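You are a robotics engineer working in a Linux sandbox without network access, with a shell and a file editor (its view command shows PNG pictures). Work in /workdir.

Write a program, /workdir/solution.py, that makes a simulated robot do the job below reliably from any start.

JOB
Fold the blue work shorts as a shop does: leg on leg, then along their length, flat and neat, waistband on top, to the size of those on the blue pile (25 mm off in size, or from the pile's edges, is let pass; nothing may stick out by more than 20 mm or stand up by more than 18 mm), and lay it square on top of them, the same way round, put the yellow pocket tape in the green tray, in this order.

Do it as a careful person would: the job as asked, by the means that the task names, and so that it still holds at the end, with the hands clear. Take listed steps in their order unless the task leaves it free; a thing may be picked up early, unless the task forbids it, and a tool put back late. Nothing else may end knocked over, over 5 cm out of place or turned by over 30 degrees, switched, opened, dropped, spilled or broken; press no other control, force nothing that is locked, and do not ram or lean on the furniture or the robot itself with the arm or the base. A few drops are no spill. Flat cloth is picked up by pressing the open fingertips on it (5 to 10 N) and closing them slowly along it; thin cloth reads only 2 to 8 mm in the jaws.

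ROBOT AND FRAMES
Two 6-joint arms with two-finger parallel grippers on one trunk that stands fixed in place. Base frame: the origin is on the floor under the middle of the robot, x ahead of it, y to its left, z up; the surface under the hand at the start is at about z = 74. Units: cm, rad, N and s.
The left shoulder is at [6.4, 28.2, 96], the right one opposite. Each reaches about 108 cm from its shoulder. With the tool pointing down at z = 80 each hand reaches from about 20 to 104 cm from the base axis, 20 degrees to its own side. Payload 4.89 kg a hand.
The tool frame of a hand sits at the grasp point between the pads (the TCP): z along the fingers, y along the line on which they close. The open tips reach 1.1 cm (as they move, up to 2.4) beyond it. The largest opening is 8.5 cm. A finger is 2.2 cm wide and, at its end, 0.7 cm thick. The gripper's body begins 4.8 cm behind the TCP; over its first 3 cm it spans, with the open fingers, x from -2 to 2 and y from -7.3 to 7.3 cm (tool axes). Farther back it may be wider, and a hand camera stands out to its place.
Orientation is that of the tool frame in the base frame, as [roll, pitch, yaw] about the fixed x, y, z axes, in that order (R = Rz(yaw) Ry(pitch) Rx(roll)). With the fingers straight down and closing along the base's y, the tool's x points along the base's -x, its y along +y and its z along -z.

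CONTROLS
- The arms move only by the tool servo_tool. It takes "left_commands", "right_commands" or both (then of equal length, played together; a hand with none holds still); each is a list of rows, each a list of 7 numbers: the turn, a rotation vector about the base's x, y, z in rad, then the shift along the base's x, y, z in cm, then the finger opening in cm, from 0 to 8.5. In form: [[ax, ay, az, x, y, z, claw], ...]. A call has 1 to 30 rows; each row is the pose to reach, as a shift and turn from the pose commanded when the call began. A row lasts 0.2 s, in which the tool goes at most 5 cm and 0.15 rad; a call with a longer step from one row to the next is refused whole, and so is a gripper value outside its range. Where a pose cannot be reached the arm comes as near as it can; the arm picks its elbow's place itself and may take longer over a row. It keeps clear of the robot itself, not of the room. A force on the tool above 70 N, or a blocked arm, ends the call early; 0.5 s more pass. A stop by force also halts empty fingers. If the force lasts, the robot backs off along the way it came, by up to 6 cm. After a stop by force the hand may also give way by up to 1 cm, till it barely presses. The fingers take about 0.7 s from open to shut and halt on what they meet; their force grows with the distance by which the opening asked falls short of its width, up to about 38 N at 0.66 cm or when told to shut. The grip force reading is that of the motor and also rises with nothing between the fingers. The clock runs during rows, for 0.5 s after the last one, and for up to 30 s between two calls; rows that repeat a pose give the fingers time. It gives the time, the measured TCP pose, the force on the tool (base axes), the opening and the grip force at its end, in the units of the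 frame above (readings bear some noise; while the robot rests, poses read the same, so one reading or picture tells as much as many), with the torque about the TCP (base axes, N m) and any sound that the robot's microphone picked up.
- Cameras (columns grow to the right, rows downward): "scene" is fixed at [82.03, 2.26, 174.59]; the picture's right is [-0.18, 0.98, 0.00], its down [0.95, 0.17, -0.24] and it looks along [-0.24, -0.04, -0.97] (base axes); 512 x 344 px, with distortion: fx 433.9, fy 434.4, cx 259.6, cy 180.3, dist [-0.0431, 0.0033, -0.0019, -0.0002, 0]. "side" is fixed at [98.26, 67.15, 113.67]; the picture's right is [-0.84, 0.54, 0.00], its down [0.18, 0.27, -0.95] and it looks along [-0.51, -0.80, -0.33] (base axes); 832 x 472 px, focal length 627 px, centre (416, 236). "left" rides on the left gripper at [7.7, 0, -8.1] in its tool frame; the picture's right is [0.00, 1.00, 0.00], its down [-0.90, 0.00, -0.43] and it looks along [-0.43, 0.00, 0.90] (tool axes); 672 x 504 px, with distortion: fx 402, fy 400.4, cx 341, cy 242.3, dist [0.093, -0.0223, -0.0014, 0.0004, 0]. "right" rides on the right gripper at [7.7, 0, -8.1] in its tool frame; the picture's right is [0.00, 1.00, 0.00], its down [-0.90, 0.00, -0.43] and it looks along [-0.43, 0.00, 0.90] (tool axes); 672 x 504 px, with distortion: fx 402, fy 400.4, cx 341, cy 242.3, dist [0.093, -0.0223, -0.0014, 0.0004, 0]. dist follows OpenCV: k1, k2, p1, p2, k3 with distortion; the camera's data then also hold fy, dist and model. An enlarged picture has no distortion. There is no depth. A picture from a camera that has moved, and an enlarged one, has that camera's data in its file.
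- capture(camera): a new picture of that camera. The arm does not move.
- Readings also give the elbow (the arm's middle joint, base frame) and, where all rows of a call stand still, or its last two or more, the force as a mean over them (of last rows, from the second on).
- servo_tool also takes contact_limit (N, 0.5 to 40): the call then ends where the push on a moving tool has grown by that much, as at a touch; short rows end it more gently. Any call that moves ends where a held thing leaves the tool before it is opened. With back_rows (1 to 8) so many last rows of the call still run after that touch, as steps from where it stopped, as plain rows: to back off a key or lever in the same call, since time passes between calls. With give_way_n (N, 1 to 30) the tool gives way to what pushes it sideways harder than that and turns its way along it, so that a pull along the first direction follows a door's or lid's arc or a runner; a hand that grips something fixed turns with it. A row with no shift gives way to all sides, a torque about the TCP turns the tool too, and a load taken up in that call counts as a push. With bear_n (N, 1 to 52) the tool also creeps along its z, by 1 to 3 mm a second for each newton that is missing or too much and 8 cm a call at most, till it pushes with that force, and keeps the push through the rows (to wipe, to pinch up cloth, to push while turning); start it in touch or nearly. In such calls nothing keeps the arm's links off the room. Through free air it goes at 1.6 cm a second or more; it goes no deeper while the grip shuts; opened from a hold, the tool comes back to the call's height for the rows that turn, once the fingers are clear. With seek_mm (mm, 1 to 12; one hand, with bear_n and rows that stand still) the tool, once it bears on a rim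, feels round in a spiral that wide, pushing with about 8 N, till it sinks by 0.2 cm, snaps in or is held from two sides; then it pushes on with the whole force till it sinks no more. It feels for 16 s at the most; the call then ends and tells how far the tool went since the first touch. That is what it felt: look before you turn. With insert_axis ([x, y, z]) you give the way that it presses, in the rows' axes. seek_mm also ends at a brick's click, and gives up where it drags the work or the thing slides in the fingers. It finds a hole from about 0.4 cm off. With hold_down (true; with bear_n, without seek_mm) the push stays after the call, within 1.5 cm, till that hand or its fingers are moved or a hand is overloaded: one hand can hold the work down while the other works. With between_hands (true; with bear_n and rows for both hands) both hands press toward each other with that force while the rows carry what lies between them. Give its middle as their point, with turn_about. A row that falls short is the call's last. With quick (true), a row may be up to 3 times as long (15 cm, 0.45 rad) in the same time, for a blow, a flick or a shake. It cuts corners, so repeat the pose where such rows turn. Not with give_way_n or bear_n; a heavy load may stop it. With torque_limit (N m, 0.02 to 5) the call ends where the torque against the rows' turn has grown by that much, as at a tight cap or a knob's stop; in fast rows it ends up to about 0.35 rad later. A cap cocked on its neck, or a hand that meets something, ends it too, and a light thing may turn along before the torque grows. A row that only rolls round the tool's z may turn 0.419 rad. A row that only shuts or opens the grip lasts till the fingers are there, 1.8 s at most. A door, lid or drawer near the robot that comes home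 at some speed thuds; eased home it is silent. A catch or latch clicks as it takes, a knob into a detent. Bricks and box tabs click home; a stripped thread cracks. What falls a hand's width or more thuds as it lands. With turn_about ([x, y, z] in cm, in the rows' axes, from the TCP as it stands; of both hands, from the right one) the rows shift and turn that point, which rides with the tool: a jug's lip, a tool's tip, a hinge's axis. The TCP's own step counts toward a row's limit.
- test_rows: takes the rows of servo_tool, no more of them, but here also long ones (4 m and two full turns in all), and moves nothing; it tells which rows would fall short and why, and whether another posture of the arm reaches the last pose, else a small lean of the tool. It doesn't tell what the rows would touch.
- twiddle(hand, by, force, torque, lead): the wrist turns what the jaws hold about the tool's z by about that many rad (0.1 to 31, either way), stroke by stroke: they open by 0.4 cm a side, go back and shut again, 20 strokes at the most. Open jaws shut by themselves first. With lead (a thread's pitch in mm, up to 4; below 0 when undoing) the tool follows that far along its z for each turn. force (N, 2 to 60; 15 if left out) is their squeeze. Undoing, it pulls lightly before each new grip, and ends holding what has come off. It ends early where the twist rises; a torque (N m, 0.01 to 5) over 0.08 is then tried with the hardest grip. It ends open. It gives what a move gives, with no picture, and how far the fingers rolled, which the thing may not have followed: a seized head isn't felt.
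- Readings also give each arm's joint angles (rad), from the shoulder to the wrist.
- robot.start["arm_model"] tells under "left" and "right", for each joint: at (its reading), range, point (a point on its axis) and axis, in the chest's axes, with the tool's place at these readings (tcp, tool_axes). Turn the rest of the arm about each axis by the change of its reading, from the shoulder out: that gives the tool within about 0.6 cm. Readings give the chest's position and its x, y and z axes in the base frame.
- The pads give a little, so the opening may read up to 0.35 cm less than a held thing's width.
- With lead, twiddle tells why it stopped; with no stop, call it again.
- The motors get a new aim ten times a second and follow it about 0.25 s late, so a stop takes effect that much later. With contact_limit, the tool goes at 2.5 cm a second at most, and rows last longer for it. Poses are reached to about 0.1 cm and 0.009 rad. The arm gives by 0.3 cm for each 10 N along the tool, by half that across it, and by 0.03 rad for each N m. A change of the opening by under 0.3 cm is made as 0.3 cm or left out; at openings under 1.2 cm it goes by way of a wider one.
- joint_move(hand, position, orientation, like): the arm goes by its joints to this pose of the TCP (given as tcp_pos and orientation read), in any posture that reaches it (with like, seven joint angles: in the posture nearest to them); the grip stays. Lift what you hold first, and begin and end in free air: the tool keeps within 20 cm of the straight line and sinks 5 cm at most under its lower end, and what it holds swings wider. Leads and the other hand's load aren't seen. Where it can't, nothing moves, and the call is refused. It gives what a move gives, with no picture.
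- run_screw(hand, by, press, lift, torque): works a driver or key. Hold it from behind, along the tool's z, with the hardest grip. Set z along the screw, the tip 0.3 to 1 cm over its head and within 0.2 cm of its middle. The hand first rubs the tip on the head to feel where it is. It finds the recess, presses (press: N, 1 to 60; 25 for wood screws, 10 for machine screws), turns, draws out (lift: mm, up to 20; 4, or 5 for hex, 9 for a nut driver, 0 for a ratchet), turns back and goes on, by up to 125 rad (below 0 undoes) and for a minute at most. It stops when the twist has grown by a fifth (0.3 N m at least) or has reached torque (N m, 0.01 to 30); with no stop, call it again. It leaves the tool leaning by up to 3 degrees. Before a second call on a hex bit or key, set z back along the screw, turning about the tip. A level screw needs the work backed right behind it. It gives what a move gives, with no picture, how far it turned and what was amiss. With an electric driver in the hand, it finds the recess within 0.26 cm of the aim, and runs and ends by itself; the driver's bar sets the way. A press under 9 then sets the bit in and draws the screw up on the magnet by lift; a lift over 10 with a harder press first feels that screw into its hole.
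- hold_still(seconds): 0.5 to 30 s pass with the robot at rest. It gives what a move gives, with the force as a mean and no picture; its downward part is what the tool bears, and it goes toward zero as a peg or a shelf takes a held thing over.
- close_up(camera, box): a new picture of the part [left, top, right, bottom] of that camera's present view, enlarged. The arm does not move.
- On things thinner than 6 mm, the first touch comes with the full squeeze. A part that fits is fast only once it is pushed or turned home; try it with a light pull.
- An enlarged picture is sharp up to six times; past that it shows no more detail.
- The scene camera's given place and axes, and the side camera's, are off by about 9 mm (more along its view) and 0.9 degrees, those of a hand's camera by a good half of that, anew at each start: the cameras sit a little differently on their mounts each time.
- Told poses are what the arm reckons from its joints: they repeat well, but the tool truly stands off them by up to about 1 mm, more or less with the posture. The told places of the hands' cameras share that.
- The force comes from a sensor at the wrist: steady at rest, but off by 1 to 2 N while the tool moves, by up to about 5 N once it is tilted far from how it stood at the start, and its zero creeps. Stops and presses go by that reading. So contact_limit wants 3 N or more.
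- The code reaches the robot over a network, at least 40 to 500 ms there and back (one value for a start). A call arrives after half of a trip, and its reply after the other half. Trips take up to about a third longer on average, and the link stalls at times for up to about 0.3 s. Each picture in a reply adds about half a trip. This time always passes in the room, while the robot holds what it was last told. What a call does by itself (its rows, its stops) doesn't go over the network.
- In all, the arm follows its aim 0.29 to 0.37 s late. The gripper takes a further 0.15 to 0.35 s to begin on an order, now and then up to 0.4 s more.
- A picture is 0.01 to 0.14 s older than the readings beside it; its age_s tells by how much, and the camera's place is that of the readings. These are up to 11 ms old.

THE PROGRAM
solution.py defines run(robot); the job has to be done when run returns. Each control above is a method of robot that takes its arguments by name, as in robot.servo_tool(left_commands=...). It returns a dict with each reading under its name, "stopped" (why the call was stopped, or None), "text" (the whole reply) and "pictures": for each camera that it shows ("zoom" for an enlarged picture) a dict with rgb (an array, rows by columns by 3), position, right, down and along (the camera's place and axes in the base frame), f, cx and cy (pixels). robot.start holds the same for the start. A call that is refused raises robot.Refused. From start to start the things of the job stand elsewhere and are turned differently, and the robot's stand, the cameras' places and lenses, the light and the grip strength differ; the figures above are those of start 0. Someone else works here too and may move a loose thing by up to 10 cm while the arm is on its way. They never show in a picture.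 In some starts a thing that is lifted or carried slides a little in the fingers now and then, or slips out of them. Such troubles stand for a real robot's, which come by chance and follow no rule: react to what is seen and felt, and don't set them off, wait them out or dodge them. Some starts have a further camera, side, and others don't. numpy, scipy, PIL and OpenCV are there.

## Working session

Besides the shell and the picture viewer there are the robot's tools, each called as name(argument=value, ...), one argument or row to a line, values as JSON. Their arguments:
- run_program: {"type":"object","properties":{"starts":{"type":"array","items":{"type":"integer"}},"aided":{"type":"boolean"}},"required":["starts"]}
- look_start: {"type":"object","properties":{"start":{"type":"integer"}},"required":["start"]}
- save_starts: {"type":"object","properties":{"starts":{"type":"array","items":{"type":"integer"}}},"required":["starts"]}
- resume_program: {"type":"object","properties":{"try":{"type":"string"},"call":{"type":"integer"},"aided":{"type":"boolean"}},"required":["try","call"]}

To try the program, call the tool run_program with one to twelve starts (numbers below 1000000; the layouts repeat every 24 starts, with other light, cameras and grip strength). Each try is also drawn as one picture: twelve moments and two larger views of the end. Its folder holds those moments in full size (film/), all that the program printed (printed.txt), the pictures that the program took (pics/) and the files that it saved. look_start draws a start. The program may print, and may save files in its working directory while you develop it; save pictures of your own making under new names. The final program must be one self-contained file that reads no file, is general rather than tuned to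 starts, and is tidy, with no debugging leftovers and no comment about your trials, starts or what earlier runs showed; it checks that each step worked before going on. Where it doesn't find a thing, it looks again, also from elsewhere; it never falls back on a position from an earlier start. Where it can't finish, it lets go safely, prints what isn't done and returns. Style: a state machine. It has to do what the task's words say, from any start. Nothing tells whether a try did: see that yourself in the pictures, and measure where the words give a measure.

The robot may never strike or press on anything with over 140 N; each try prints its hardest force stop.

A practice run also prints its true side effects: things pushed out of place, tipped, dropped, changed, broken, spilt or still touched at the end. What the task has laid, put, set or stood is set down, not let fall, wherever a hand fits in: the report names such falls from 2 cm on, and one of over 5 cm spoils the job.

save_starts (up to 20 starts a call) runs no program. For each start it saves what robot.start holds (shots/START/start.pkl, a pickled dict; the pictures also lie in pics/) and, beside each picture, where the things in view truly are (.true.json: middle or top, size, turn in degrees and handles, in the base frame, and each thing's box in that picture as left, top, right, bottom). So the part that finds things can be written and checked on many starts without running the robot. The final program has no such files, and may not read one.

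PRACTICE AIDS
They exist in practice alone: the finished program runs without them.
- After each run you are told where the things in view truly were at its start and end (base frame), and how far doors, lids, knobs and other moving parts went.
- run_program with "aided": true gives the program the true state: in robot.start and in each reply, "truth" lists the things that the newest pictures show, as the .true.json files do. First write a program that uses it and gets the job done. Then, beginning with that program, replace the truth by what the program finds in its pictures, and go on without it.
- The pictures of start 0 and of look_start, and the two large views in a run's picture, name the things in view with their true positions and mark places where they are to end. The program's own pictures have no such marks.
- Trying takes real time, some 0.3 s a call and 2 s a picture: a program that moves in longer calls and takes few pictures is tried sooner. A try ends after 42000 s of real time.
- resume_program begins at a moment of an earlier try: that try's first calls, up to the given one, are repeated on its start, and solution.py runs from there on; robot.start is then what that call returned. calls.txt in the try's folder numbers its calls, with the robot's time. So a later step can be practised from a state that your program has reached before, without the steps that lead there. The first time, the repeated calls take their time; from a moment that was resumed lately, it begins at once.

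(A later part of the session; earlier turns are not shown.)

```bash
cd /workdir; cat dev/dbg.py; echo ------; cat dev/e10.py; echo ------; cat dev/e11.py; echo -----; cat dev/mk.sh; echo ----; cat dev/mock.py; nproc; free -g
```

```text
import time, pickle, traceback
np.set_printoptions(precision=1, suppress=True, linewidth=220, legacy='1.25')
T0 = time.time()
LOG = open('log.txt', 'w')
def log(*a): print(*a, file=LOG, flush=True)
def r1(v): return np.round(np.array(v, float), 1).tolist()
HEAPS = {0: (87.1, 3.3), 1: (76.9, -0.4), 2: (91.5, 17.5), 3: (76.5, -0.6), 4: (77.9, 15.9), 5: (88.6, 5.3), 6: (46.7, 5.7), 7: (84.2, 0.5), 8: (84.7, -3.9), 9: (77.6, -0.5), 10: (81.2, -0.4), 11: (58.1, 1.4), 12: (78.3, 5.8), 13: (81.3, 4.2), 14: (90.3, 14.0), 15: (74.2, 2.3), 16: (74.3, 0.9), 17: (79.1, 6.2), 18: (75.4, 16.9), 19: (75.6, 7.8), 20: (86.5, 16.5), 21: (60.2, 0.4), 22: (84.6, 5.6), 23: (89.9, -2.8)}
class Spy:
    """dev only: logs every call"""
    def __init__(s, robot):
        s.r = robot; s.start = {'arm_model': {h: {'point': [[6.0, 42.0 * SIDE[h], 0.0]]} for h in HANDS}, 'chest position': [0, 0, 96.0], **robot.start}; s.Refused = robot.Refused; s.n = 0; s.last = robot.start; s.truth = robot.start.get('truth'); s.tag = ''; s.known = None; s.body = None
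    def shorts(s):
        for t in s.truth or []:
            if 'own_corners' in t: s.known = t
        return s.known
    def __getattr__(s, name):
        def call(**kw):
            r = getattr(s.r, name)(**kw); s.n += 1
            s.truth = r.get('truth', s.truth)
            if name == 'capture':
                p = dict(r['pictures'][kw['camera']]); l = s.last
                p['state'] = {k: v for k, v in l.items() if k.startswith(('left_', 'right_'))}; p['truth'] = s.truth; p['camera'] = kw['camera']; p['tag'] = s.tag
                p['mounting'] = s.body.mounting.get(kw['camera'], np.zeros(6))
                p['rgb'] = cv2.imencode('.png', p['rgb'], [cv2.IMWRITE_PNG_COMPRESSION, 1])[1]
                pickle.dump(p, open('cap%03d.pkl' % s.n, 'wb'))
                log('  #%d capture %s %s' % (s.n, kw['camera'], s.tag))
            elif 'left_tcp_pos' in r:
                s.last = r
                n = len(kw.get('left_commands', kw.get('right_commands', [])))
                log('  #%d rows %d wall %.0f t %.1f' % (s.n, n, time.time() - T0, r['time']), (r['stopped'] or '')[:110],
                    *['%s %s F%s o%.2f' % (h[0].upper(), np.array(r[h + '_tcp_pos']), np.array(r[h + '_wrist_force']), r[h + '_opening']) for h in HANDS if h + '_commands' in kw])
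                for line in r['text'].split('\n'):
                    if any(w in line for w in ('out of reach', 'short by', 'sound', 'heard', 'slip', 'left the')): log('     !', line[:220])
                t = s.shorts()
                if t: log('       own', t['own_corners'], 'neck', t['neck'], 'top', t['top_z'], 'open', t['lies_open'])
            return r
        return call
def gaze(eye, target):
    sight = unit(target - eye); y = unit(np.cross(UP, sight)); z = turn(y, 15.5) @ sight
    rot = np.column_stack([np.cross(y, z), y, z]); return Pose(eye - rot @ Body.CAMERA, rot, WIDE)
class Logged(Job):
    CAP = 270.0
    def __init__(s, robot):
        s.spy = Spy(robot); super().__init__(s.spy); s.spy.body = s.body; t = s.spy.shorts()
        s.layout = robot.layout if type(robot).__name__ == 'Mock' else t and min(HEAPS, key=lambda n: dist(HEAPS[n], t['centre'][:2]))
        s.trail = []
    def tag(s, t): s.spy.tag = t; log('==', t)
    def snap(s, *cams):
        for c in cams:
            try: s.body.capture(c)
            except s.spy.Refused: pass
    def own(s, frame):
        t = s.spy.shorts()
        if not t: return ''
        f = lambda q: r1([*frame.local(q[:2]), q[2]])
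        return 'C %s W %s %s H %s %s top %s box %s' % (f(t['neck']), *[f(t['own_corners'][k]) for k in (2, 3, 0, 1)], t['top_z'], [f(q)[:2] for q in t.get('corners', [])])
    def step(s, state):
        s.tag(state.name); s.trail.append(state.name)
        if s.spy.last['time'] > s.CAP and state not in (State.CHECK_STACK, State.STOW_TAPE, State.CHECK_TAPE): print('time cap'); return State.GIVE_UP
        try: nxt = super().step(state)
        except (Trouble, s.spy.Refused) as e: log('TROUBLE', repr(e)[:300]); s.tag('trouble'); s.snap('scene', 'side'); raise
        sc = s.scene
        if state is State.CALIBRATE:
            log('mount', {h: np.round(m, 2).tolist() for h, m in s.body.mounting.items()}, 'pile', sc.pile.origin, sc.pile.yaw, 'tray', sc.tray.origin, sc.tray.yaw, 'tape', sc.tape.origin, 'table', sc.table.middle, sc.table.yaw, sc.table.half)
            log([t for t in s.spy.truth or [] if 'own_corners' not in t])
        if state is State.INSPECT: log('area', s.shorts.area, 'waist', s.waist)
        if state in (State.LEG_ON_LEG, State.CHECK_LEGS) and s.doubled: log('doubled', s.doubled.origin, s.doubled.yaw, s.own(s.doubled), 'twist', s.hands.twist)
        if state is State.CHECK_LEGS and s.shorts:
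            shape = s.doubled.place(HALF_SHORTS); log('covers', s.shorts.covers(shape, sc.table, 2.5), 'beyond', s.shorts.beyond(shape), 'pile', sc.pile.origin, sc.pile.yaw); s.snap('side')
        return nxt
    def run(s):
        try: super().run()
        except Exception: log(traceback.format_exc()); print(traceback.format_exc()[-700:]); s.snap('scene', 'side', 'left', 'right')
        print(' '.join(s.trail), 't %.0f' % s.spy.last['time'])
def restore(s, mount, pile, tray, tape, table):
    s.body.mounting.update({h: np.array(m) for h, m in mount.items()}); sc = s.scene
    sc.pile, sc.tray, sc.tape = Frame(*pile), Frame(*tray), Frame(tape, 0.0)
    t = sc.table = Table.__new__(Table); t.middle, t.yaw, t.half = np.array(table[0]), table[1], np.array(table[2])
    t.inward = direction(t.yaw); t.across = left_of(t.inward); t.mask = t.clearance(Grid.XY) > 0.0
    for h in HANDS:
        if s.body.opening(h) > 1.6: s.body.aim[h] = s.body.aim[h]._replace(grip=min(s.body.opening(h), WIDE))
R36 = ({'left': [0.17, -0.08, -0.0, 0.07, 0.23, -0.05], 'right': [-0.17, 0.27, 0.29, 0.32, 0.29, 0.09]}, ([73.3, -18.2], -17.3), ([55.4, -35.9], 90.0), [52.9, -21.4], ([78.4, -6.4], 0.0, [30.8, 54.8]))
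------
class Dev(Logged):
    def __init__(s, robot):
        super().__init__(robot)
        s.DIRECT, s.unpinch, s.DROOP = {1: (True, True, 36.0), 10: (True, False, 36.0), 12: (False, True, 36.0), 19: (True, True, 28.0), 23: (False, False, 36.0), 5: (True, False, 44.0)}.get(s.layout, (True, s.layout % 2, 36.0))
        print('layout', s.layout, 'direct', s.DIRECT, 'unpinch', s.unpinch, 'droop', s.DROOP)
    def release_flat(s, move):
        if not s.unpinch: return super().release_flat(move)
        b = s.body; move.to({h: Pose(move.end(h).pos - 0.3 * UP) for h in HANDS}).run()
        b.move().wait(HANDS, 2).wait(HANDS, 5, grip=5.5).wait(HANDS, 2).run(bear_n=4.0)
        b.move().to({h: Pose(b.pos(h) - 5.0 * b.rot(h)[:, 2]) for h in HANDS}, step=2.5).run()
    def stack(s):
        b, hands, P = s.body, s.hands, s.scene.pile; span = hands.span(); reach = s.reach_over_pile(span); log('reach', reach, 'span', span)
        move = hands.lift(b.move(), 22.0)
        for k, (stride, dip) in enumerate(((12.0, 0.3), (12.0, 3.5), (12.0, 7.0), (8.0, 2.0), (float(np.clip(1.3 * (30.0 - reach), 0.0, 14.0)), 2.0))):
            s.wind_up(move, reach, span, stride).run(); hands.check_holds()
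            if not k: log('hang', s.own(P)); s.snap('side')
            s.swing(reach, span, stride, dip).run(); log('swing', reach, stride, dip, s.own(P)); s.snap('side')
            move = b.move().to(s.over_pile(reach, s.HANG, span))
        s.draw_down(reach, span).run(); log('down', s.own(P)); s.snap('side')
        hands.let_go(b.move(), HANDS, 2.6).run(); log('released', s.own(P))
        return State.CHECK_STACK
    def views(s):
        P = s.scene.pile
        s.hands.look({'right': s.body.viewpoint('right', P.place((13.0, 15.0)), 44.0), 'left': gaze(at(P.place((-2.0, -36.0)), TABLE_Z + 16.0), at(P.place((12.0, 10.0)), PILE_TOP))}); s.snap('side')
    def check_stack(s):
        b, hands, P = s.body, s.hands, s.scene.pile
        s.views(); print('end', s.own(P)); log(s.spy.truth); s.tag('pat')
        for ab in ((24.0, 2.8), (24.5, 16.0), (17.5, 8.0), (2.0, 2.8), (2.0, 24.5)):
            p = first(hands.pinch_options('right', P.place(ab), P.yaw, 30, height=4.6, opening=0.5))
            if not p: continue
            pose = p.pose._replace(grip=0.0)
            hands.travel({'right': hands.above('right', pose, 5.0)}).to({'right': pose}, step=2.5).run()
            b.move().wait(['right'], 6).run(bear_n=8.0); z = hands.tips()['right'][2]
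            b.move().shift(['right'], 5.0 * UP, grip=0.4).run(); log('pat', ab, 'tip z %.2f' % z, s.own(P))
        s.views(); print('patted', s.own(P))
        s.undone.pop(0); return State.STOW_TAPE
    def stow_tape(s):
        old = s.hands.set_tape_down
        def down(hand): s.snap(hand); old(hand)
        s.hands.set_tape_down = down
        try: return super().stow_tape()
        finally: s.hands.set_tape_down = old
def run(robot): Dev(robot).run()
------
SW = {
 'pump': [(-1.5, 30), (-8, 29), (-17, 29.5), (-7.5, 33), (0, 29.5), (0, 20), (0, 8)],
 'single': [(-17, 31), (-7.5, 30), (0, 31), (0, 20), (0, 8)],
 'pump early': [(-1.5, 30), (-8, 30), (-17, 31), (-7.5, 32), (0, 25), (0, 13), (0, 8)],
 'single early': [(-17, 31), (-7.5, 30), (0, 25), (0, 13), (0, 8)],
 'pump small': [(-1, 29), (-6, 29), (-12, 29), (-6, 30), (0, 28), (0, 18), (0, 9)],
 'static': [(0, 29), (0, 26), (0, 23), (-1, 20), (-3, 16), (-6, 12), (-9, 8)],
}
class Dev(Logged):
    CAP = 999.0
    def pat(s, hand, xy, yaw, force, height, frame, rows=5):
        b, hands = s.body, s.hands
        p = first(hands.pinch_options(hand, xy, yaw, 30, height=height, opening=0.5))
        if not p: return log('no pat', xy)
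        pose = p.pose._replace(grip=0.0); move = b.move()
        if dist(b.pos(hand)[:2], xy) > 12: hands.travel({hand: hands.above(hand, pose, 5.0)}, move)
        move.to({hand: hands.above(hand, pose, 3.0)}).to({hand: pose}, step=2.5).run()
        b.move().wait([hand], rows).run(bear_n=force); z = hands.tips()[hand][2]
        b.move().shift([hand], 5.5 * UP).run(); log('pat', frame.local(xy), force, 'tip z %.2f' % z, s.own(frame))
    def views(s):
        P = s.scene.pile
        s.hands.look({'right': s.body.viewpoint('right', P.place((13.0, 15.0)), 44.0), 'left': gaze(at(P.place((-2.0, -36.0)), TABLE_Z + 16.0), at(P.place((12.0, 10.0)), PILE_TOP))}); s.snap('side')
    def swing_poses(s, reach, span, way, roll, lead):
        P = s.scene.pile; near = s.over_pile(2.5, 19.0, span, roll, lead); paths = {}
        for h, p in near.items():
            paths[h] = s.body.arm[h].leaning_path([p.tip + at((reach - 2.5 + a) * P.a, z - 19.0) for a, z in [*way, (0, 30), (0, 8)]], p.rot, 0.8)
        return [dict(zip(HANDS, ps)) for ps in zip(*paths.values())][:-2] if all(paths.values()) else None
    def experiment(s):
        b, hands = s.body, s.hands
        restore(s, *R36); s.doubled = Frame([95.0, 30.0], 5.0); s.where = s.doubled.place((-23.0, 14.0))
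        print(s.step(State.CHECK_LEGS)); P = s.scene.pile; D = s.doubled
        s.tag('creases')
        def side(): hands.look({'right': gaze(at((72.0, -26.0), TABLE_Z + 17.0), at((86.0, 8.0), TABLE_Z))})
        side()
        s.pat('left', np.array([94.0, 11.5]), 0.0, 8.0, 0.7, D)
        s.pat('left', np.array([94.0, 11.5]), 0.0, 25.0, 0.7, D, 12)
        s.pat('left', np.array([91.8, 11.7]), 0.0, 15.0, 0.7, D)
        s.pat('left', np.array([50.8, -1.0]), 0.0, 15.0, 0.7, D)
        side()
        s.step(State.FOLD); s.tag('swings'); span = hands.span()
        def fits(reach): return s.swing_poses(reach, span, [], 30.0, 2.0) is not None
        reach = first(a for a in np.arange(30.0, 5.0, -0.5) if fits(a)); log('reach', reach, 'span', span)
        move = hands.lift(b.move(), 22.0); got = {}
        for k, name in enumerate(('pump', 'single', 'pump early', 'single early', 'pump small', 'static', None)):
            name = name or max(got, key=got.get)
            path = s.swing_poses(reach, span, SW[name], 30.0, 2.0)
            hands.carry(move, path[0], 4.0).wait(HANDS, 5).run(); hands.check_holds(); log('hang', reach + SW[name][0][0], s.own(P))
            if not k: s.snap('side')
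            move = hands.follow(b.move(), path[1:], 14.9); move.run(); log('swing', name, reach, s.own(P)); s.snap('side', 'scene')
            t = s.spy.shorts(); got[name] = min(P.local(q[:2])[0] for q in [t['neck'], *t['own_corners'][2:]])
            move = b.move().to(s.swing_poses(reach, span, [(-2, 26)], 30.0, 2.0)[0], step=6.0)
        path = [s.over_pile(mix(2.5, reach - 3, u), mix(2.3, 7.5, u), span, mix(50.0, 30.0, u), 2.0 * u) for u in np.linspace(1.0, 0.0, 5)]
        hands.follow(b.move(), path + [s.over_pile(2.5, 1.3, span, 50.0)], 5.0).run(); log('down', s.own(P)); s.snap('side')
        hands.let_go(b.move(), HANDS, 2.6).run(); log('released', s.own(P))
        s.tag('end'); s.views(); log(s.spy.truth)
        for ab in ((24.5, 2.5), (24.5, 17.0), (1.5, 2.8), (1.5, 13.0), (1.5, 24.5)): s.pat('right', P.place(ab), P.yaw, 15.0, 4.4, P)
        s.views(); print('patted', s.own(P))
def run(robot):
    print('clock', time.time(), robot.start['time'], [k for k in robot.start if k in ('arm_model', 'truth', 'pictures')])
    if robot.start['time'] < 1: return
    d = Dev(robot)
    try: d.experiment()
    except Exception: log(traceback.format_exc()); print(traceback.format_exc()[-900:]); d.snap('scene', 'side')
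    print('clock', time.time())
-----
cd /workdir/dev; cat core.py job.py dbg.py $1 > ../solution.py
----
"""kinematic robot + crude one-layer cloth, to catch bugs offline"""
import sys,os,pickle,json,importlib.util,copy
sys.path.insert(0,'/workdir/dev')
import numpy as np, cv2
from scipy.spatial import Delaunay
from scipy.spatial.transform import Rotation
import core as C
from t2 import truth as shot_truth
HALF=[(0,18.8),(4,19),(27,27.2),(46.5,29.7),(46.5,5.5),(28.7,0)]
PILES={0:(84.8,-33.2,6.5),1:(87.7,-42.8,-9.5),2:(94.4,-22.3,16.4),4:(86,-24,0),14:(92,-23,-10),16:(86,-39,5),18:(85,-24,-5),20:(90,-25,5)}
class Refused(Exception): pass
class Cloth:
    def __init__(s,centre,rng):
        poly=np.array(HALF+[(a,-b) for a,b in HALF[-2::-1]],np.float32)
        rim=C.along_outline(poly,3.6); g=np.array([(a,b) for a in np.arange(3,54,3.5) for b in np.arange(-31.5,32,3.5) if cv2.pointPolygonTest(poly,(float(a),float(b)),True)>2])
        s.uv=np.vstack([rim,g]); T=Delaunay(s.uv).simplices
        s.T=np.array([t for t in T if cv2.pointPolygonTest(poly,tuple(map(float,s.uv[t].mean(0))),True)>0.2])
        E=np.unique(np.sort(np.vstack([s.T[:,[0,1]],s.T[:,[1,2]],s.T[:,[0,2]]]),1),axis=0); s.E=E
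        n=len(s.uv); s.L=np.linalg.norm(s.uv[E[:,0]]-s.uv[E[:,1]],axis=1)
        from scipy.sparse import coo_matrix, csgraph
        d=np.linalg.norm(s.uv[:,None]-s.uv,axis=2); mid=(s.uv[:,None]+s.uv)/2
        ok=(d<11)&~((mid[...,0]>29)&(s.uv[:,None,1]*s.uv[None,:,1]<0)); s.geo=csgraph.shortest_path(np.where(ok,d,0))
        s.B=np.argwhere(np.triu(ok&(d>5.5)&(d<7.6))); s.LB=d[s.B[:,0],s.B[:,1]]
        mk=lambda E:coo_matrix((np.r_[np.ones(len(E)),-np.ones(len(E))],(np.r_[E[:,0],E[:,1]],np.r_[np.arange(len(E)),np.arange(len(E))])),(n,len(E))).tocsr()
        s.M=mk(E); s.MB=mk(s.B); s.MT=s.M.T.tocsr(); s.MBT=s.MB.T.tocsr()
        s.own=[np.argmin(np.linalg.norm(s.uv-p,axis=1)) for p in ((46.5,30),(46.5,-30),(0,-18.8),(0,18.8),(0,0))]
        D=Delaunay(s.uv); s.lines=[]
        for q in (np.linspace((4,-18.5),(4,18.5),20),np.linspace((4,0),(28.3,0),14)):
            k=D.find_simplex(q); w=np.einsum('nij,nj->ni',D.transform[k,:2],q-D.transform[k,2]); s.lines.append((D.simplices[k],np.c_[w,1-w.sum(1)]))
        x=s.uv.copy(); z=np.zeros(n)
        for nrm,off in (((0.35,-0.94),16),((-0.9,-0.43),-16),((0.1,1.0),21),((1,-0.2),44)):
            nrm=C.unit(nrm); dd=x@nrm-off; x=x-2*np.maximum(dd,0)[:,None]*nrm
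        x=(x-(x.min(0)+x.max(0))/2)@C.turn(C.UP,180+rng.uniform(-30,30))[:2,:2].T+centre
        s.x=np.c_[x,np.full(n,74.3)]; s.v=np.zeros((n,3)); s.pins={}; s.awake=0
    def step(s,floor,pins,dt=0.0125):
        s.v[:,2]-=981*dt; s.v*=0.985; p=s.x+s.v*dt; fl=floor(s.x); touch=(p[:,2]<fl)&(s.x[:,2]>fl-4)
        p[touch,:2]=s.x[touch,:2]
        for it in range(8):
            d=s.MT@p; l=np.sqrt((d*d).sum(1))+1e-9; p-=s.M@(d*(0.27*(l-s.L)/l)[:,None])
            if it%4==0: d=s.MBT@p; l=np.sqrt((d*d).sum(1))+1e-9; p-=s.MB@(d*(0.006*(l-s.LB)/l)[:,None])
            for i,q in pins:
                p[i]=q; 
                if it%4==3:
                    d=p-q; l=np.sqrt((d*d).sum(1))+1e-9; p-=d*(np.maximum(l-s.geo[i],0)/l)[:,None]
            p[touch,2]=np.maximum(p[touch,2],fl[touch])
        d=p[touch,:2]-s.x[touch,:2]; l=np.linalg.norm(d,axis=1,keepdims=True)+1e-9; p[touch,:2]=s.x[touch,:2]+d*np.maximum(l-0.06,0)/l
        s.v=(p-s.x)/dt; s.v[touch]*=0.3; s.x=p
class Mock:
    Refused=Refused
    def __init__(s,n,variant=None,slips=()):
        s.variant=variant; s.layout=n; s.start=st=pickle.load(open(f'/workdir/shots/{n}/start.pkl','rb')); th=shot_truth(n); s.t=0; s.slips=list(slips); s.calls=0
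        tr=th.get('green tray',{'centre':[42.1,-15.2],'yaw':-135}); s.tray=C.Frame(tr['centre'][:2],tr['yaw']+90)
        p=th.get('pile'); c=(*p['centre'][:2],p['yaw']+90) if p else PILES[n]; s.pile=C.Frame(C.Frame(c[:2],c[2]).place(-C.PILE_SIZE/2),c[2]); s.warn=[]
        s.tape=np.array(th['yellow pocket tape']['centre']); s.cloth=Cloth(np.array(th['blue work shorts']['centre'][:2]),np.random.default_rng(n))
        s.table=s.tray.place([(-8.5,24.5),(53,24.5),(53,-85.5),(-8.5,-85.5)])
        s.floor=np.where(C.Grid.fill(s.pile.place(C.PILE_OUTLINE)),77.5,np.where(C.Grid.fill(s.table),74.3,0.0))
        s.arm={h:C.Arm(st,h) for h in C.HANDS}; s.P={h:np.array(st[h+'_tcp_pos']) for h in C.HANDS}
        s.R={h:Rotation.from_euler('xyz',st[h+'_orientation']).as_matrix() for h in C.HANDS}; s.G={h:8.5 for h in C.HANDS}; s.held={}; s.cam=copy.deepcopy(st['pictures']); s.warn=[]
        st['truth']=s.truth(); s.film=[]
    def truth(s):
        x=s.cloth.x; o=np.round(x[s.cloth.own],1).tolist()
        return [dict(name='blue work shorts',centre=[0,0,0],own_corners=o[:4],neck=o[4],top_z=round(x[:,2].max(),1),lies_open=0)]
    def reply(s,stopped=None):
        r=dict(time=s.t,stopped=stopped,text='',truth=s.truth(),pictures={})
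        for h in C.HANDS:
            k=s.held.get(h); r.update({h+'_tcp_pos':s.P[h].tolist(),h+'_orientation':Rotation.from_matrix(s.R[h]).as_euler('xyz').tolist(),h+'_wrist_force':[0,0,0],h+'_finger_force':0,
               h+'_opening':s.G[h] if k is None else 5.1 if k=='tape' else 0.48*k[1]})
        return r
    def hold_still(s,seconds): s.t+=seconds+0.5; return s.reply()
    def servo_tool(s,quick=False,contact_limit=None,bear_n=None,**kw):
        s.calls+=1; rows={h:np.array(kw[h+'_commands']) for h in C.HANDS if h+'_commands' in kw}; base={h:(s.P[h].copy(),s.R[h].copy()) for h in rows}; n=len(next(iter(rows.values()))); s.t+=1.1
        for r in rows.values():
            d=np.diff(np.vstack([np.zeros(7),r]),axis=0); k=3 if quick else 1
            if len(r)!=n or n>30 or np.linalg.norm(d[:,3:6],axis=1).max()>5*k or np.linalg.norm(d[:,:3],axis=1).max()>0.15*k+0.01 or r[:,6].min()<0 or r[:,6].max()>8.5 or np.isnan(r).any(): raise Refused('bad rows %.2f %.2f'%(np.linalg.norm(d[:,3:6],axis=1).max(),np.linalg.norm(d[:,:3],axis=1).max()))
        for i in range(n):
            old={h:s.P[h]+1.8*s.R[h][:,2] for h in C.HANDS}; dt=0.2
            for h,r in rows.items():
                p=base[h][0]+r[i,3:6]; R=Rotation.from_rotvec(r[i,:3]).as_matrix()@base[h][1]
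                if contact_limit: dt=max(dt,C.dist(p,s.P[h])/2.5)
                if not s.arm[h].reaches(p,R,0.0): s.warn.append(f'call {s.calls} row {i} {h} unreachable {p.round(0)}')
                ax=s.arm[h].wrist(p,R)[2]
                if ax@R[:,0]>0.98: s.warn.append(f'call {s.calls} row {i} {h} joint6')
                low=min((p+R@q)[2] for q in ([0,7.3,-4.8],[0,-7.3,-4.8],[10,0,-8.1]))
                if low<75: s.warn.append(f'call {s.calls} row {i} {h} body low {low:.1f}')
                was=s.G[h]; s.P[h],s.R[h],s.G[h]=p,R,r[i,6]; tip=p+1.8*R[:,2]
                if h in s.held and s.G[h]>(5.2 if s.held[h]=='tape' else 1.5):
                    if s.held[h]=='tape': s.tape[2]=75.4
                    del s.held[h]
                elif h not in s.held and s.G[h]<4.6 and C.dist(s.tape[:2],p[:2])<1.5 and p[2]<78: s.held[h]='tape'
                elif h not in s.held and s.G[h]<0.1<was and bear_n:
                    d=np.linalg.norm(s.cloth.x-tip,axis=1); idx=[]
                    for j in np.argsort(d):
                        if d[j]<2.8 and all(s.cloth.geo[j,q]>9 for q in idx): idx.append(j)
                    if idx: s.held[h]=(idx,len(idx))
                if s.held.get(h)=='tape': s.tape=p-[0,0,1.1]
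            a,b=(s.arm[h].spheres(s.P[h],s.R[h]) for h in C.HANDS); gap=(np.linalg.norm(a[:,None,:3]-b[:,:3],axis=2)-a[:,None,3]-b[:,3]).min()
            if gap<-3.5: s.warn.append(f'call {s.calls} row {i} gap {gap:.1f}')
            hc=[h for h in s.held if s.held[h]!='tape']; s.cloth.awake=6 if hc else s.cloth.awake-1; s.t+=dt
            if s.cloth.awake>0:
                for u in np.arange(1,17)/16:
                    s.cloth.step(lambda x:C.Grid.read(s.floor,x[:,:2]),[(j,old[h]+u*(s.P[h]+1.8*s.R[h][:,2]-old[h])) for h in hc for j in s.held[h][0]])
            if s.slips and s.t>s.slips[0] and s.held:
                s.slips.pop(0); h=list(s.held)[-1]
                if s.held.pop(h)=='tape': s.tape[2]=75.4
                for _ in range(80): s.cloth.step(lambda x:C.Grid.read(s.floor,x[:,:2]),[(j,s.P[k]) for k in s.held if s.held[k]!='tape' for j in s.held[k][0]])
                return s.reply('a held thing left the tool')
            if len(hc)==2:
                over=C.dist(s.P['left'],s.P['right'])-min(s.cloth.geo[a,b] for a in s.held['left'][0] for b in s.held['right'][0])
                if contact_limit and over>-1: return s.reply('the force on the tool changed by as much as was asked')
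                if over>2.5: s.warn.append(f'call {s.calls} row {i} overstretch {over:.1f}')
        return s.reply()
    def capture(s,camera):
        if camera not in s.cam: raise Refused('no such camera')
        s.calls+=1; s.t+=0.35; p=dict(s.cam[camera])
        if camera in C.HANDS:
            R=s.R[camera]; p.update(position=s.P[camera]+R@[7.7,0,-8.1],right=R@[0,1,0],down=R@C.unit([-.9,0,-.43]),along=R@C.unit([-.43,0,.9]))
        im=np.zeros_like(p['rgb'])+np.uint8([95,95,100])
        def fill(pts,col):
            px,d=C.project(p,pts)
            if d.min()>3 and np.abs(px).max()<1500: cv2.fillPoly(im,[np.int32(px*8)],col,shift=3)
        flat=lambda q,z:np.c_[q,np.full(len(q),z)]
        for a in np.arange(-8.5,53,6.15):
            for b in np.arange(-85.5,24,5.5): fill(flat(s.tray.place([(a,b),(a+6.15,b),(a+6.15,b+5.5),(a,b+5.5)]),74),(205,192,180))
        fill(flat(s.pile.place(C.along_outline(C.PILE_OUTLINE,3)),76.8),(70,76,92)); fill(flat(s.tray.place([(-4.2,-7),(4.2,-7),(4.2,7),(-4.2,7)]),76),(30,110,45))
        ring=np.array([C.direction(a) for a in range(0,360,30)]); fill(flat(s.tape[:2]+2.5*ring,s.tape[2]+1.2),(215,160,20)); fill(flat(s.tape[:2]+1.3*ring,s.tape[2]+1.2),(35,35,38))
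        for t in s.cloth.T[np.argsort(s.cloth.x[s.cloth.T,2].mean(1))]: fill(s.cloth.x[t],(70,76,92))
        for idx,w in s.cloth.lines:
            px,d=C.project(p,(s.cloth.x[idx]*w[...,None]).sum(1))
            if d.min()>3 and np.abs(px).max()<1500: cv2.polylines(im,[np.int32(px*8)],False,(52,57,70),2,cv2.LINE_AA,3)
        p['rgb']=im; r=s.reply(); r['pictures']={camera:p}
        if camera in C.HANDS: s.film.append(im[::-1,::-1,::-1])
        return r
if __name__=='__main__':
    from mont import mont
    for n in map(int,sys.argv[1].split(',')):
        d=f'/tmp/mock/{n}'; os.makedirs(d,exist_ok=True); os.chdir(d); os.system('rm -f *')
        spec=importlib.util.spec_from_file_location('sol','/workdir/solution.py'); sol=importlib.util.module_from_spec(spec); spec.loader.exec_module(sol)
        m=Mock(n,tuple(sys.argv[2].split(',')) if len(sys.argv)>2 and sys.argv[2]!='-' else None,[float(x) for x in sys.argv[3].split(',')] if len(sys.argv)>3 else ()); sol.run(m)
        print('start',n,'t %.0f'%m.t,'warnings',len(m.warn),m.warn[::max(1,len(m.warn)//5)][:6])
        if m.film: cv2.imwrite('film.png',mont([np.ascontiguousarray(f) for f in m.film[4:]],5,340))
2
               total        used        free      shared  buff/cache   available
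Mem:               3           0           3           0           0           3
Swap:              0           0           0
```

```bash
cd /workdir/runs; ls; for r in 011_start29 011_start36 011_start47 011_start34 011_start43; do echo "#### $r"; awk '/== LEG_ON_LEG/{p=1} /== FOLD/{p=0} p' $r/log.txt | cut -c1-260 | head -34; done
```

```text
002_start1
004_start3
005_start15
005_start3
005_start9
006_start0
006_start1
006_start11
006_start17
006_start2
006_start22
006_start23
006_start5
006_start6
006_start7
006_start8
006_start9
007_start12
007_start13
007_start15
007_start16
007_start19
007_start3
008_start13
008_start15
008_start3
009_start12
009_start13
009_start15
009_start17
009_start21
009_start3
010_start25
010_start29
010_start34
010_start36
010_start43
010_start47
011_start25
011_start29
011_start34
011_start36
011_start43
011_start47
012_start36
013_start36
#### 011_start29
== LEG_ON_LEG
  #75 rows 9 wall 2882 t 151.0  L [90.3  7.1 76.7] F[0.3 0.2 0.9] o4.51 R [68.6 12.5 76.9] F[ 0.9 -0.8  1.8] o4.51
       own [[62.0, 45.2, 75.1], [71.1, -15.8, 74.4], [86.9, -12.2, 74.6], [98.9, 24.0, 75.7]] neck [93.7, 5.8, 74.4] top 78.4 open 0.63
  #76 rows 12 wall 3153 t 160.4  L [90.5  7.1 76.8] F[-1.1 -0.1  7.5] o0.72 R [68.8 12.5 76.9] F[ 0.8 -2.   7.9] o0.36
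       own [[61.8, 43.4, 75.0], [71.0, -15.3, 75.2], [89.3, -10.4, 74.8], [99.1, 21.9, 75.7]] neck [93.8, 6.3, 76.0] top 77.4 open 0.61
  #77 rows 2 wall 3200 t 162.3  L [90.3  7.  80.3] F[ 0.4 -0.3  0.2] o0.53 R [68.6 12.4 80.4] F[ 1.8 -0.7 -1.4] o0.36
       own [[61.9, 43.2, 75.0], [71.1, -15.2, 75.2], [89.8, -9.3, 74.9], [98.8, 20.9, 75.7]] neck [93.6, 6.3, 79.6] top 80.3 open 0.59
  #78 rows 19 wall 3325 t 166.9  L [ 86.  -10.8 131.6] F[ 0.9  0.3 -3.4] o0.53 R [ 70.2 -12.8 116.4] F[ 4.3 -2.5 -1.4] o0.36
       own [[80.3, -8.1, 81.7], [76.7, -14.8, 82.2], [95.3, -2.3, 119.6], [88.8, 0.5, 119.4]] neck [88.7, -9.6, 133.8] top 133.8 open 0.1
  #79 rows 29 wall 3539 t 174.2  L [78.5 45.7 80.7] F[ 1.2  0.4 -0.8] o2.59 R [63.7 28.2 80.7] F[ 3.1 -1.6 -0.4] o2.56
       own [[79.2, -0.2, 75.0], [73.7, -6.9, 75.2], [97.0, 32.4, 75.9], [96.7, 35.3, 74.5]] neck [83.6, 45.7, 75.4] top 77.8 open 0.46
doubled [83. 46.] 50.0 C [0.2, 0.7, 75.4] W [-1.4, 19.5, 75.9] [0.6, 17.4, 74.5] H [-37.8, 26.8, 75.0] [-46.5, 26.9, 75.2] top 77.8 box [[-40.8, 5.5], [-46.3, 27.4], [0.6, 18.0], [0.2, 0.7]] twist {'left': 5.329070518200751e-15, 'right': 0.0}
== CHECK_LEGS
  #80 rows 10 wall 3548 t 177.1  L [ 74.1  19.9 117.7] F[-0.4 -0.4  0. ] o8.52 R [ 79.2 -31.1 116.5] F[-0.2 -0.6 -0.1] o8.52
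       own [[79.2, -0.2, 75.0], [73.7, -6.9, 75.2], [97.0, 32.4, 75.9], [96.7, 35.3, 74.5]] neck [83.6, 45.7, 75.4] top 77.8 open 0.46
  #81 capture left CHECK_LEGS
  #82 capture right CHECK_LEGS
doubled [83.2 46.9] 49.99999999999997 C [-0.6, 1.1, 75.4] W [-2.2, 19.9, 75.9] [-0.2, 17.8, 74.5] H [-38.6, 27.2, 75.0] [-47.3, 27.3, 75.2] top 77.8 box [[-41.6, 5.9], [-47.1, 27.8], [-0.2, 18.4], [-0.6, 1.1]] twist {'left': 5.329070518200751e-15, 'right': 0.0
covers 0.9977158519872088 beyond 1.7984498739242554 pile [ 75.3 -17.4] 5.514625657348262
  #83 capture side CHECK_LEGS
== LEG_ON_LEG
  #84 rows 11 wall 3581 t 181.2  L [83.  42.9 76.8] F[ 0.4 -0.4  2.5] o4.51 R [68.1 25.2 76.8] F[ 0.5 -0.6  4.2] o4.56
       own [[79.2, -0.2, 75.0], [73.8, -6.8, 75.2], [97.0, 32.4, 75.8], [96.7, 35.3, 74.5]] neck [83.7, 45.7, 75.4] top 77.8 open 0.45
  #85 rows 12 wall 3959 t 190.6  L [83.1 42.9 77. ] F[-1.9  0.5  6.7] o0.55 R [68.3 25.1 77.1] F[ 2.2 -0.4  8.1] o0.76
       own [[79.1, 0.4, 75.1], [73.9, -5.7, 75.4], [96.2, 33.1, 76.5], [96.5, 35.9, 74.7]] neck [84.3, 44.8, 76.2] top 78.0 open 0.44
  #86 rows 2 wall 4002 t 191.8  L [83.  42.8 80.3] F[-0.1 -1.1 -0.1] o0.55 R [68.1 25.1 80.3] F[ 1.1 -0.3 -1.1] o0.65
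       own [[79.1, 0.4, 75.1], [74.0, -5.7, 75.4], [95.7, 33.2, 76.7], [96.3, 36.0, 74.7]] neck [84.2, 44.7, 79.5] top 80.6 open 0.43
  #87 rows 27 wall 4174 t 198.0  L [ 86.  -11.2 132.2] F[-0.9  1.1 -4.2] o0.53 R [ 69.3 -13.6 116.1] F[ 6.2 -2.5 -0.2] o0.60
       own [[78.7, -10.2, 82.9], [74.2, -15.4, 82.8], [96.8, -6.1, 119.7], [93.0, -1.2, 118.9]] neck [87.9, -10.3, 133.4] top 133.4 open 0.11
  #88 rows 29 wall 4354 t 205.6  L [78.5 45.6 80.8] F[ 1.4  0.6 -0.5] o2.59 R [63.2 27.5 80.7] F[ 3.  -1.  -0.9] o2.59
       own [[76.6, -0.7, 75.0], [71.4, -6.6, 74.7], [95.4, 31.7, 76.2], [96.0, 33.9, 74.7]] neck [82.6, 45.1, 75.2] top 77.8 open 0.47
doubled [83. 46.] 50.0 C [-0.9, 0.3, 75.2] W [-3.0, 18.7, 76.2] [-0.9, 17.7, 74.7] H [-39.9, 25.1, 75.0] [-47.8, 24.9, 74.7] top 77.8 box [[-46.9, 8.8], [-47.8, 26.0], [-1.0, 18.2], [-0.9, 0.3]] twist {'left': 2.1316282072803006e-14, 'right': 0.0}
== CHECK_LEGS
  #89 rows 10 wall 4365 t 208.8  L [ 74.1  19.9 117.6] F[ 0.5 -0.3  0.8] o8.52 R [ 79.4 -31.  116.5] F[ 0.3 -0.3 -0.1] o8.52
#### 011_start36
== LEG_ON_LEG
  #63 rows 9 wall 3043 t 146.2  L [95.5 10.2 76.8] F[ 0.7 -0.2  0.7] o4.49 R [72.5 10.4 76.9] F[1.  0.9 0.9] o4.52
       own [[52.9, 39.4, 74.8], [52.6, -18.3, 75.5], [97.6, -9.1, 74.7], [99.3, 28.0, 75.3]] neck [98.9, 9.7, 74.3] top 76.7 open 0.93
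  #64 rows 12 wall 3275 t 154.5  L [95.8 10.1 76.9] F[2.  0.3 7.7] o0.82 R [72.6 10.4 76.9] F[-0.3  0.7  7.5] o0.43
       own [[53.7, 38.2, 74.7], [53.2, -17.3, 75.5], [98.5, -7.5, 74.7], [99.4, 26.4, 75.3]] neck [98.5, 10.0, 76.2] top 76.7 open 0.9
  #65 rows 2 wall 3332 t 156.2  L [95.5 10.2 80.4] F[ 0.3 -0.1 -0.3] o0.47 R [72.3 10.4 80.5] F[ 0.7  1.2 -0.6] o0.39
       own [[54.0, 37.7, 74.7], [53.4, -17.1, 75.5], [98.4, -6.1, 74.8], [99.0, 25.2, 75.3]] neck [98.2, 10.3, 79.7] top 79.9 open 0.87
  #66 rows 26 wall 3508 t 162.2  L [ 58.1 -26.2 130.6] F[-0.1  1.3 -2.5] o0.47 R [ 41.6 -16.3 116.8] F[3.8 2.7 3.9] o0.39
       own [[44.4, -16.9, 79.9], [41.7, -20.1, 80.1], [68.2, -33.1, 114.8], [67.1, -30.0, 114.5]] neck [60.5, -27.6, 130.9] top 130.9 open 0.1
  #67 rows 27 wall 3725 t 169.3  L [91.5 33.  80.8] F[0.  1.8 0.9] o2.57 R [65.  28.2 81.4] F[2.4 2.7 3.2] o2.61
       own [[49.9, -2.4, 74.1], [49.1, -2.2, 76.2], [94.9, 10.3, 77.2], [94.3, 11.6, 75.4]] neck [94.1, 29.1, 75.0] top 77.6 open 0.48
doubled [95. 30.] 5.0 C [-1.0, 0.8, 75.0] W [-1.8, 19.6, 77.2] [-2.3, 18.3, 75.4] H [-47.8, 28.3, 74.1] [-48.5, 28.1, 76.2] top 77.6 box [[-47.4, 2.6], [-47.6, 29.4], [-1.8, 19.6], [-1.0, 0.8]] twist {'left': 3.3306690738754696e-16, 'right': 2.1094237467877974
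== CHECK_LEGS
  #68 rows 11 wall 3729 t 170.5  L [91.5 33.  88. ] F[-0.2  2.   0.5] o2.57 R [64.5 27.8 84.8] F[2.1 2.8 3.4] o2.61
     ! right hand out of reach, approached as far as the arm can: row 2 (row 2: the arm would meet the other arm; short by 3.2 cm and 0.0 rad)
       own [[49.9, -2.4, 74.1], [49.1, -2.2, 76.2], [94.9, 10.3, 77.2], [94.3, 11.6, 75.4]] neck [94.1, 29.1, 75.0] top 77.6 open 0.48
TROUBLE Trouble('an arm fell short')
== trouble
  #69 capture scene trouble
  #70 capture side trouble
== INSPECT
  #71 rows 7 wall 3737 t 172.6  L [91.5 33.  88.1] F[-0.4  2.4  1. ] o8.50 R [64.3 27.5 86. ] F[1.9 2.6 3.6] o8.50
     ! right hand out of reach, approached as far as the arm can: row 1 (row 1: the arm would meet the other arm; short by 2.1 cm and 0.0 rad)
       own [[49.9, -2.4, 74.1], [49.1, -2.2, 76.2], [94.9, 10.3, 77.2], [94.3, 11.6, 75.4]] neck [94.1, 29.1, 75.0] top 77.6 open 0.48
TROUBLE Trouble('an arm fell short')
== trouble
  #72 capture scene trouble
  #73 capture side trouble
== INSPECT
  #74 rows 6 wall 3747 t 175.3  L [ 67.2  28.9 123.4] F[-0.1  0.3  0.2] o8.50 R [ 64.8  -6.  122.9] F[-0.4 -1.2 -1. ] o8.50
       own [[49.9, -2.4, 74.1], [49.1, -2.2, 76.2], [94.9, 10.3, 77.2], [94.3, 11.6, 75.4]] neck [94.1, 29.1, 75.0] top 77.6 open 0.48
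  #75 capture left INSPECT
  #76 capture right INSPECT
area 1185.875 waist None
#### 011_start47
== LEG_ON_LEG
  #74 rows 9 wall 4297 t 202.2  L [97.4 10.5 76.8] F[-0.4  1.1  0.1] o4.49 R [74.2  6.7 76.8] F[-0.9 -0.2  0.9] o4.49
       own [[53.5, 30.6, 68.2], [60.8, -23.0, 74.4], [102.2, -5.9, 74.5], [98.4, 27.9, 75.2]] neck [100.5, 9.2, 74.2] top 76.9 open 0.87
  #75 rows 12 wall 4461 t 209.3  L [97.6 10.6 77. ] F[-2.6  1.8  6.5] o0.48 R [74.4  6.7 76.8] F[-1.4 -0.3  7. ] o0.77
       own [[53.3, 30.4, 68.9], [61.3, -22.6, 74.7], [102.6, -4.1, 74.5], [98.9, 25.7, 75.2]] neck [100.2, 11.0, 74.2] top 76.9 open 0.85
  #76 rows 3 wall 4511 t 210.8  L [97.3 10.4 80.3] F[-1.3  0.5 -1.8] o0.48 R [74.1  6.6 80.4] F[-0.7 -0.3 -0.8] o0.73
       own [[53.3, 30.4, 69.2], [61.7, -22.5, 74.9], [102.3, -3.2, 74.5], [99.0, 24.8, 75.2]] neck [99.9, 10.7, 77.5] top 80.1 open 0.83
  #77 rows 20 wall 4643 t 215.8  L [ 90.6 -10.7 129.9] F[-3.2  2.9 -3.7] o0.48 R [ 71.3 -11.1 115.9] F[-3.4 -0.1 -0.1] o0.33
       own [[75.8, -6.9, 79.5], [73.9, -13.0, 81.7], [102.6, -10.2, 116.5], [103.3, -7.7, 118.0]] neck [94.4, -11.7, 129.8] top 130.8 open 0.13
  #78 rows 28 wall 4828 t 224.1  L [90.6 38.8 80.7] F[-1.8  3.4 -1.5] o2.55 R [69.5 24.1 80.5] F[-2.6 -1.  -0.1] o2.55
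       own [[73.0, -4.2, 74.1], [71.6, -7.9, 74.2], [102.7, 22.5, 75.2], [102.7, 25.4, 74.3]] neck [94.9, 34.6, 75.7] top 78.5 open 0.43
doubled [95. 38.] 35.0 C [-2.0, 2.7, 75.7] W [-2.6, 17.1, 75.2] [-0.9, 14.7, 74.3] H [-42.2, 21.9, 74.1] [-45.5, 24.2, 74.2] top 78.5 box [[-43.9, 3.1], [-46.0, 25.6], [-3.0, 18.8], [-2.1, 0.7]] twist {'left': -7.105427357601002e-15, 'right': -3.55271367880050
== CHECK_LEGS
  #79 rows 10 wall 4836 t 227.2  L [ 73.5  15.4 116.6] F[0.  0.5 0. ] o8.51 R [ 79.5 -38.8 116.5] F[ 0.  -0.2  0.1] o8.51
       own [[73.0, -4.2, 74.1], [71.6, -7.9, 74.2], [102.7, 22.5, 75.2], [102.7, 25.4, 74.3]] neck [94.9, 34.6, 75.7] top 78.5 open 0.43
  #80 capture left CHECK_LEGS
  #81 capture right CHECK_LEGS
doubled [94.1 37.4] 33.61316621345289 C [-0.9, 2.8, 75.7] W [-1.1, 17.2, 75.2] [0.5, 14.8, 74.3] H [-40.6, 23.0, 74.1] [-43.8, 25.3, 74.2] top 78.5 box [[-42.8, 4.1], [-44.3, 26.7], [-1.5, 18.8], [-1.0, 0.8]] twist {'left': -7.105427357601002e-15, 'right': -3.
covers 0.9679266895761741 beyond 1.8976749181747437 pile [ 72.1 -32.2] 23.575979436984056
  #82 capture side CHECK_LEGS
== LEG_ON_LEG
  #83 rows 11 wall 4866 t 233.1  L [92.8 33.6 76.8] F[-1.5  0.2  5.1] o4.51 R [73.4 20.8 76.7] F[ 0.4 -0.3  1.8] o4.55
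       own [[73.0, -4.2, 74.1], [71.6, -7.9, 74.2], [102.7, 22.5, 75.2], [102.7, 25.4, 74.3]] neck [95.0, 34.6, 75.1] top 78.5 open 0.43
  #84 rows 12 wall 5145 t 242.8  L [93.  33.6 77.1] F[ 0.8 -1.2  7.3] o0.88 R [73.6 20.8 77. ] F[-0.5 -0.4  6.9] o0.97
       own [[73.0, -4.1, 74.1], [72.1, -8.0, 74.2], [102.8, 23.0, 75.3], [102.7, 25.8, 74.2]] neck [94.9, 34.8, 75.4] top 78.6 open 0.41
  #85 rows 2 wall 5214 t 245.0  L [92.7 33.8 80.3] F[ 0.3  0.4 -0.9] o0.88 R [73.4 20.8 80.3] F[ 0.9 -0.1 -0.6] o0.68
       own [[72.7, -3.6, 74.1], [71.8, -7.4, 74.2], [102.2, 23.6, 75.3], [102.4, 26.3, 74.5]] neck [94.6, 35.0, 78.6] top 81.7 open 0.4
  #86 rows 24 wall 5348 t 250.8  L [ 90.7 -10.4 129.6] F[-3.8  3.1 -3.7] o0.88 R [ 71.7 -10.8 116. ] F[-3.4 -0.6 -0.4] o0.64
       own [[76.9, -9.6, 87.7], [72.3, -11.0, 85.4], [100.7, -12.5, 115.6], [102.1, -10.4, 117.2]] neck [93.6, -11.2, 129.5] top 131.0 open 0.13
  #87 rows 27 wall 5646 t 257.7  L [90.5 38.9 80.7] F[-0.9  2.6 -1.2] o2.55 R [69.6 24.3 80.4] F[-2.8 -0.4  0. ] o2.64
       own [[73.9, 6.3, 74.1], [69.1, 0.7, 74.2], [101.2, 22.4, 75.5], [100.0, 30.5, 74.6]] neck [94.3, 35.3, 77.6] top 79.4 open 0.41
doubled [95. 38.] 35.0 C [-2.1, 1.8, 77.6] W [-3.9, 16.3, 75.5] [-0.2, 9.0, 74.6] H [-35.5, 13.9, 74.1] [-42.6, 15.7, 74.2] top 79.4 box [[-44.4, -0.1], [-39.4, 22.7], [-4.5, 17.5], [-2.6, -2.0]] twist {'left': 7.105427357601002e-15, 'right': 0.0}
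== CHECK_LEGS
  #88 rows 11 wall 5673 t 261.7  L [ 73.5  15.3 116.5] F[ 0.6  0.7 -0.5] o8.51 R [ 79.9 -39.2 116.4] F[ 0.  -0.5  0.2] o8.51
#### 011_start34
== LEG_ON_LEG
  #48 rows 10 wall 1887 t 96.1  L [64.8  5.6 76.7] F[0.4 0.1 1.9] o4.52 R [87.5  1.6 76.8] F[-0.1  0.2  0.1] o4.52
       own [[56.7, 35.8, 74.2], [65.6, -24.9, 75.0], [85.8, -18.0, 74.9], [94.5, 18.0, 75.9]] neck [91.1, -0.2, 74.3] top 78.0 open 0.68
  #49 rows 12 wall 2087 t 101.5  L [65.   5.6 76.8] F[-0.4  0.7  7.1] o0.52 R [87.7  1.7 76.8] F[-2.6  1.1  7. ] o0.52
       own [[56.3, 34.4, 74.2], [64.2, -24.5, 75.0], [88.0, -16.2, 75.0], [94.6, 16.4, 75.4]] neck [91.0, 0.5, 75.0] top 77.7 open 0.66
  #50 rows 3 wall 2138 t 102.8  L [64.7  5.6 80.5] F[-0.4 -0.1  0.6] o0.52 R [86.7  1.  80.3] F[-0.1  0.1 -0.9] o0.47
       own [[56.4, 34.3, 74.1], [64.3, -24.5, 75.0], [88.0, -15.7, 75.3], [94.4, 14.5, 75.5]] neck [89.9, -0.3, 78.5] top 79.6 open 0.65
  #51 rows 26 wall 2296 t 108.8  L [ 37.2  12.7 116.9] F[-1.  -2.8  1.7] o0.47 R [ 36.9  -5.9 130.6] F[ 0.8 -0.3 -2.5] o0.47
       own [[41.9, 7.5, 81.5], [34.2, 8.1, 81.4], [37.8, -19.5, 116.0], [41.5, -18.9, 117.4]] neck [36.1, -9.5, 130.6] top 131.5 open 0.12
  #52 rows 26 wall 2652 t 120.1  L [86.8 14.  81.6] F[-1.3 -1.7  1. ] o2.55 R [94.7 -7.1 82.2] F[-0.6  0.  -0.6] o2.60
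       own [[53.4, 9.3, 74.1], [50.9, 10.9, 74.8], [83.4, -20.1, 75.8], [87.6, -20.6, 74.9]] neck [99.3, -10.9, 76.2] top 78.4 open 0.46
doubled [101. -10.] -55.0 C [-0.2, 1.9, 76.2] W [-1.8, 20.2, 75.8] [1.0, 17.1, 74.9] H [-43.1, 27.9, 74.1] [-45.9, 29.1, 74.8] top 78.4 box [[-45.9, 29.6], [1.0, 17.1], [0.2, 1.1], [-45.8, 8.6]] twist {'left': -180.0, 'right': -180.0}
== CHECK_LEGS
  #53 rows 8 wall 2662 t 122.6  L [ 69.    3.6 117.2] F[-0.2 -0.1  0.9] o8.53 R [ 75.9 -38.4 117.2] F[ 0.   0.3 -0.1] o8.53
       own [[53.4, 9.3, 74.1], [50.9, 10.9, 74.8], [83.4, -20.1, 75.8], [87.6, -20.6, 74.9]] neck [99.3, -10.9, 76.2] top 78.4 open 0.46
  #54 capture left CHECK_LEGS
  #55 capture right CHECK_LEGS
doubled [101.3 -10.6] -54.49045877773051 C [-0.9, 1.8, 76.2] W [-2.6, 20.1, 75.8] [0.2, 16.9, 74.9] H [-44.0, 27.4, 74.1] [-46.7, 28.5, 74.8] top 78.4 box [[-46.8, 29.1], [0.2, 16.9], [-0.4, 1.0], [-46.5, 8.1]] twist {'left': -180.0, 'right': -180.0}
covers 1.0 beyond 0.8992249965667725 pile [ 72.7 -22.3] -7.862043291481541
  #56 capture side CHECK_LEGS
#### 011_start43
== LEG_ON_LEG
  #41 rows 9 wall 1451 t 85.2  L [58.6 17.8 76.7] F[-0.8  0.6  3.6] o4.55 R [80.2 10.4 76.6] F[-0.6 -0.9  1. ] o4.52
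       own [[64.0, 45.6, 74.3], [63.3, -11.5, 74.2], [68.5, -5.0, 74.2], [90.4, 23.8, 75.4]] neck [82.6, 7.2, 74.3] top 78.7 open 0.63
  #42 rows 12 wall 1720 t 95.2  L [58.8 17.7 76.7] F[ 0.9 -0.6  6.9] o0.73 R [80.3 10.5 76.7] F[-0.6  0.6  7.5] o0.73
       own [[64.0, 45.6, 74.3], [62.9, -11.7, 74.3], [69.7, -4.6, 74.7], [90.5, 22.8, 75.3]] neck [83.0, 8.7, 74.8] top 78.4 open 0.62
  #43 rows 3 wall 1789 t 97.3  L [58.5 17.8 80.3] F[-0.2  0.3 -0.6] o0.26 R [79.5  9.6 80.2] F[-0.8 -0.1 -0.6] o0.63
       own [[63.9, 45.6, 74.4], [62.8, -11.7, 74.3], [69.6, -4.6, 74.7], [89.7, 20.3, 75.3]] neck [82.0, 8.0, 78.1] top 79.6 open 0.61
  #44 rows 24 wall 1947 t 103.0  L [ 35.5   9.8 117.1] F[ 1.  -3.5  0.2] o0.26 R [ 38.  -10.4 128. ] F[-0.5  2.2 -1.7] o0.63
       own [[40.6, 8.1, 81.4], [32.2, 11.3, 80.7], [37.9, -22.3, 110.6], [41.7, -22.4, 114.5]] neck [37.7, -14.0, 127.0] top 128.3 open 0.13
  #45 rows 25 wall 2133 t 109.4  L [85.1 17.3 80.6] F[ 1.8 -0.5  1.1] o2.57 R [92.8 -3.5 82.2] F[ 1.2  0.5 -0.8] o2.64
     ! left hand out of reach, approached as far as the arm can: row 25 (row 25: joint 3 at its end (1 is at the shoulder); short by 0.9 cm and 0.0 rad)
       own [[53.3, 12.6, 75.5], [48.6, 16.9, 75.4], [81.3, -17.3, 75.5], [86.8, -16.9, 75.2]] neck [96.9, -7.1, 76.4] top 77.6 open 0.48
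doubled [99. -6.] -55.0 C [-0.3, 2.4, 76.4] W [-0.9, 21.0, 75.5] [1.9, 16.2, 75.2] H [-41.4, 26.8, 75.5] [-47.7, 28.2, 75.4] top 77.6 box [[-47.7, 28.2], [-0.9, 21.0], [0.4, 1.2], [-44.7, 8.5]] twist {'left': -179.99999999999997, 'right': -180.0}
== CHECK_LEGS
  #46 rows 8 wall 2142 t 112.0  L [ 66.8   7.3 117.2] F[-0.3  0.1  0.3] o8.51 R [ 76.7 -35.6 117.3] F[-0.7 -0.8  0.1] o8.51
       own [[53.3, 12.6, 75.5], [48.6, 16.9, 75.4], [81.3, -17.3, 75.5], [86.8, -16.9, 75.2]] neck [96.9, -7.1, 76.4] top 77.6 open 0.48
  #47 capture left CHECK_LEGS
  #48 capture right CHECK_LEGS
doubled [99.4 -6.9] -54.22440088720313 C [-1.3, 2.2, 76.4] W [-2.2, 20.8, 75.5] [0.7, 16.1, 75.2] H [-42.8, 26.0, 75.5] [-49.0, 27.3, 75.4] top 77.6 box [[-49.0, 27.3], [-2.2, 20.8], [-0.7, 1.0], [-45.8, 7.7]] twist {'left': -179.99999999999997, 'right': -180.
covers 1.0 beyond 1.5992249250411987 pile [ 75.9 -18.1] -16.026031983682742
  #49 capture side CHECK_LEGS
```

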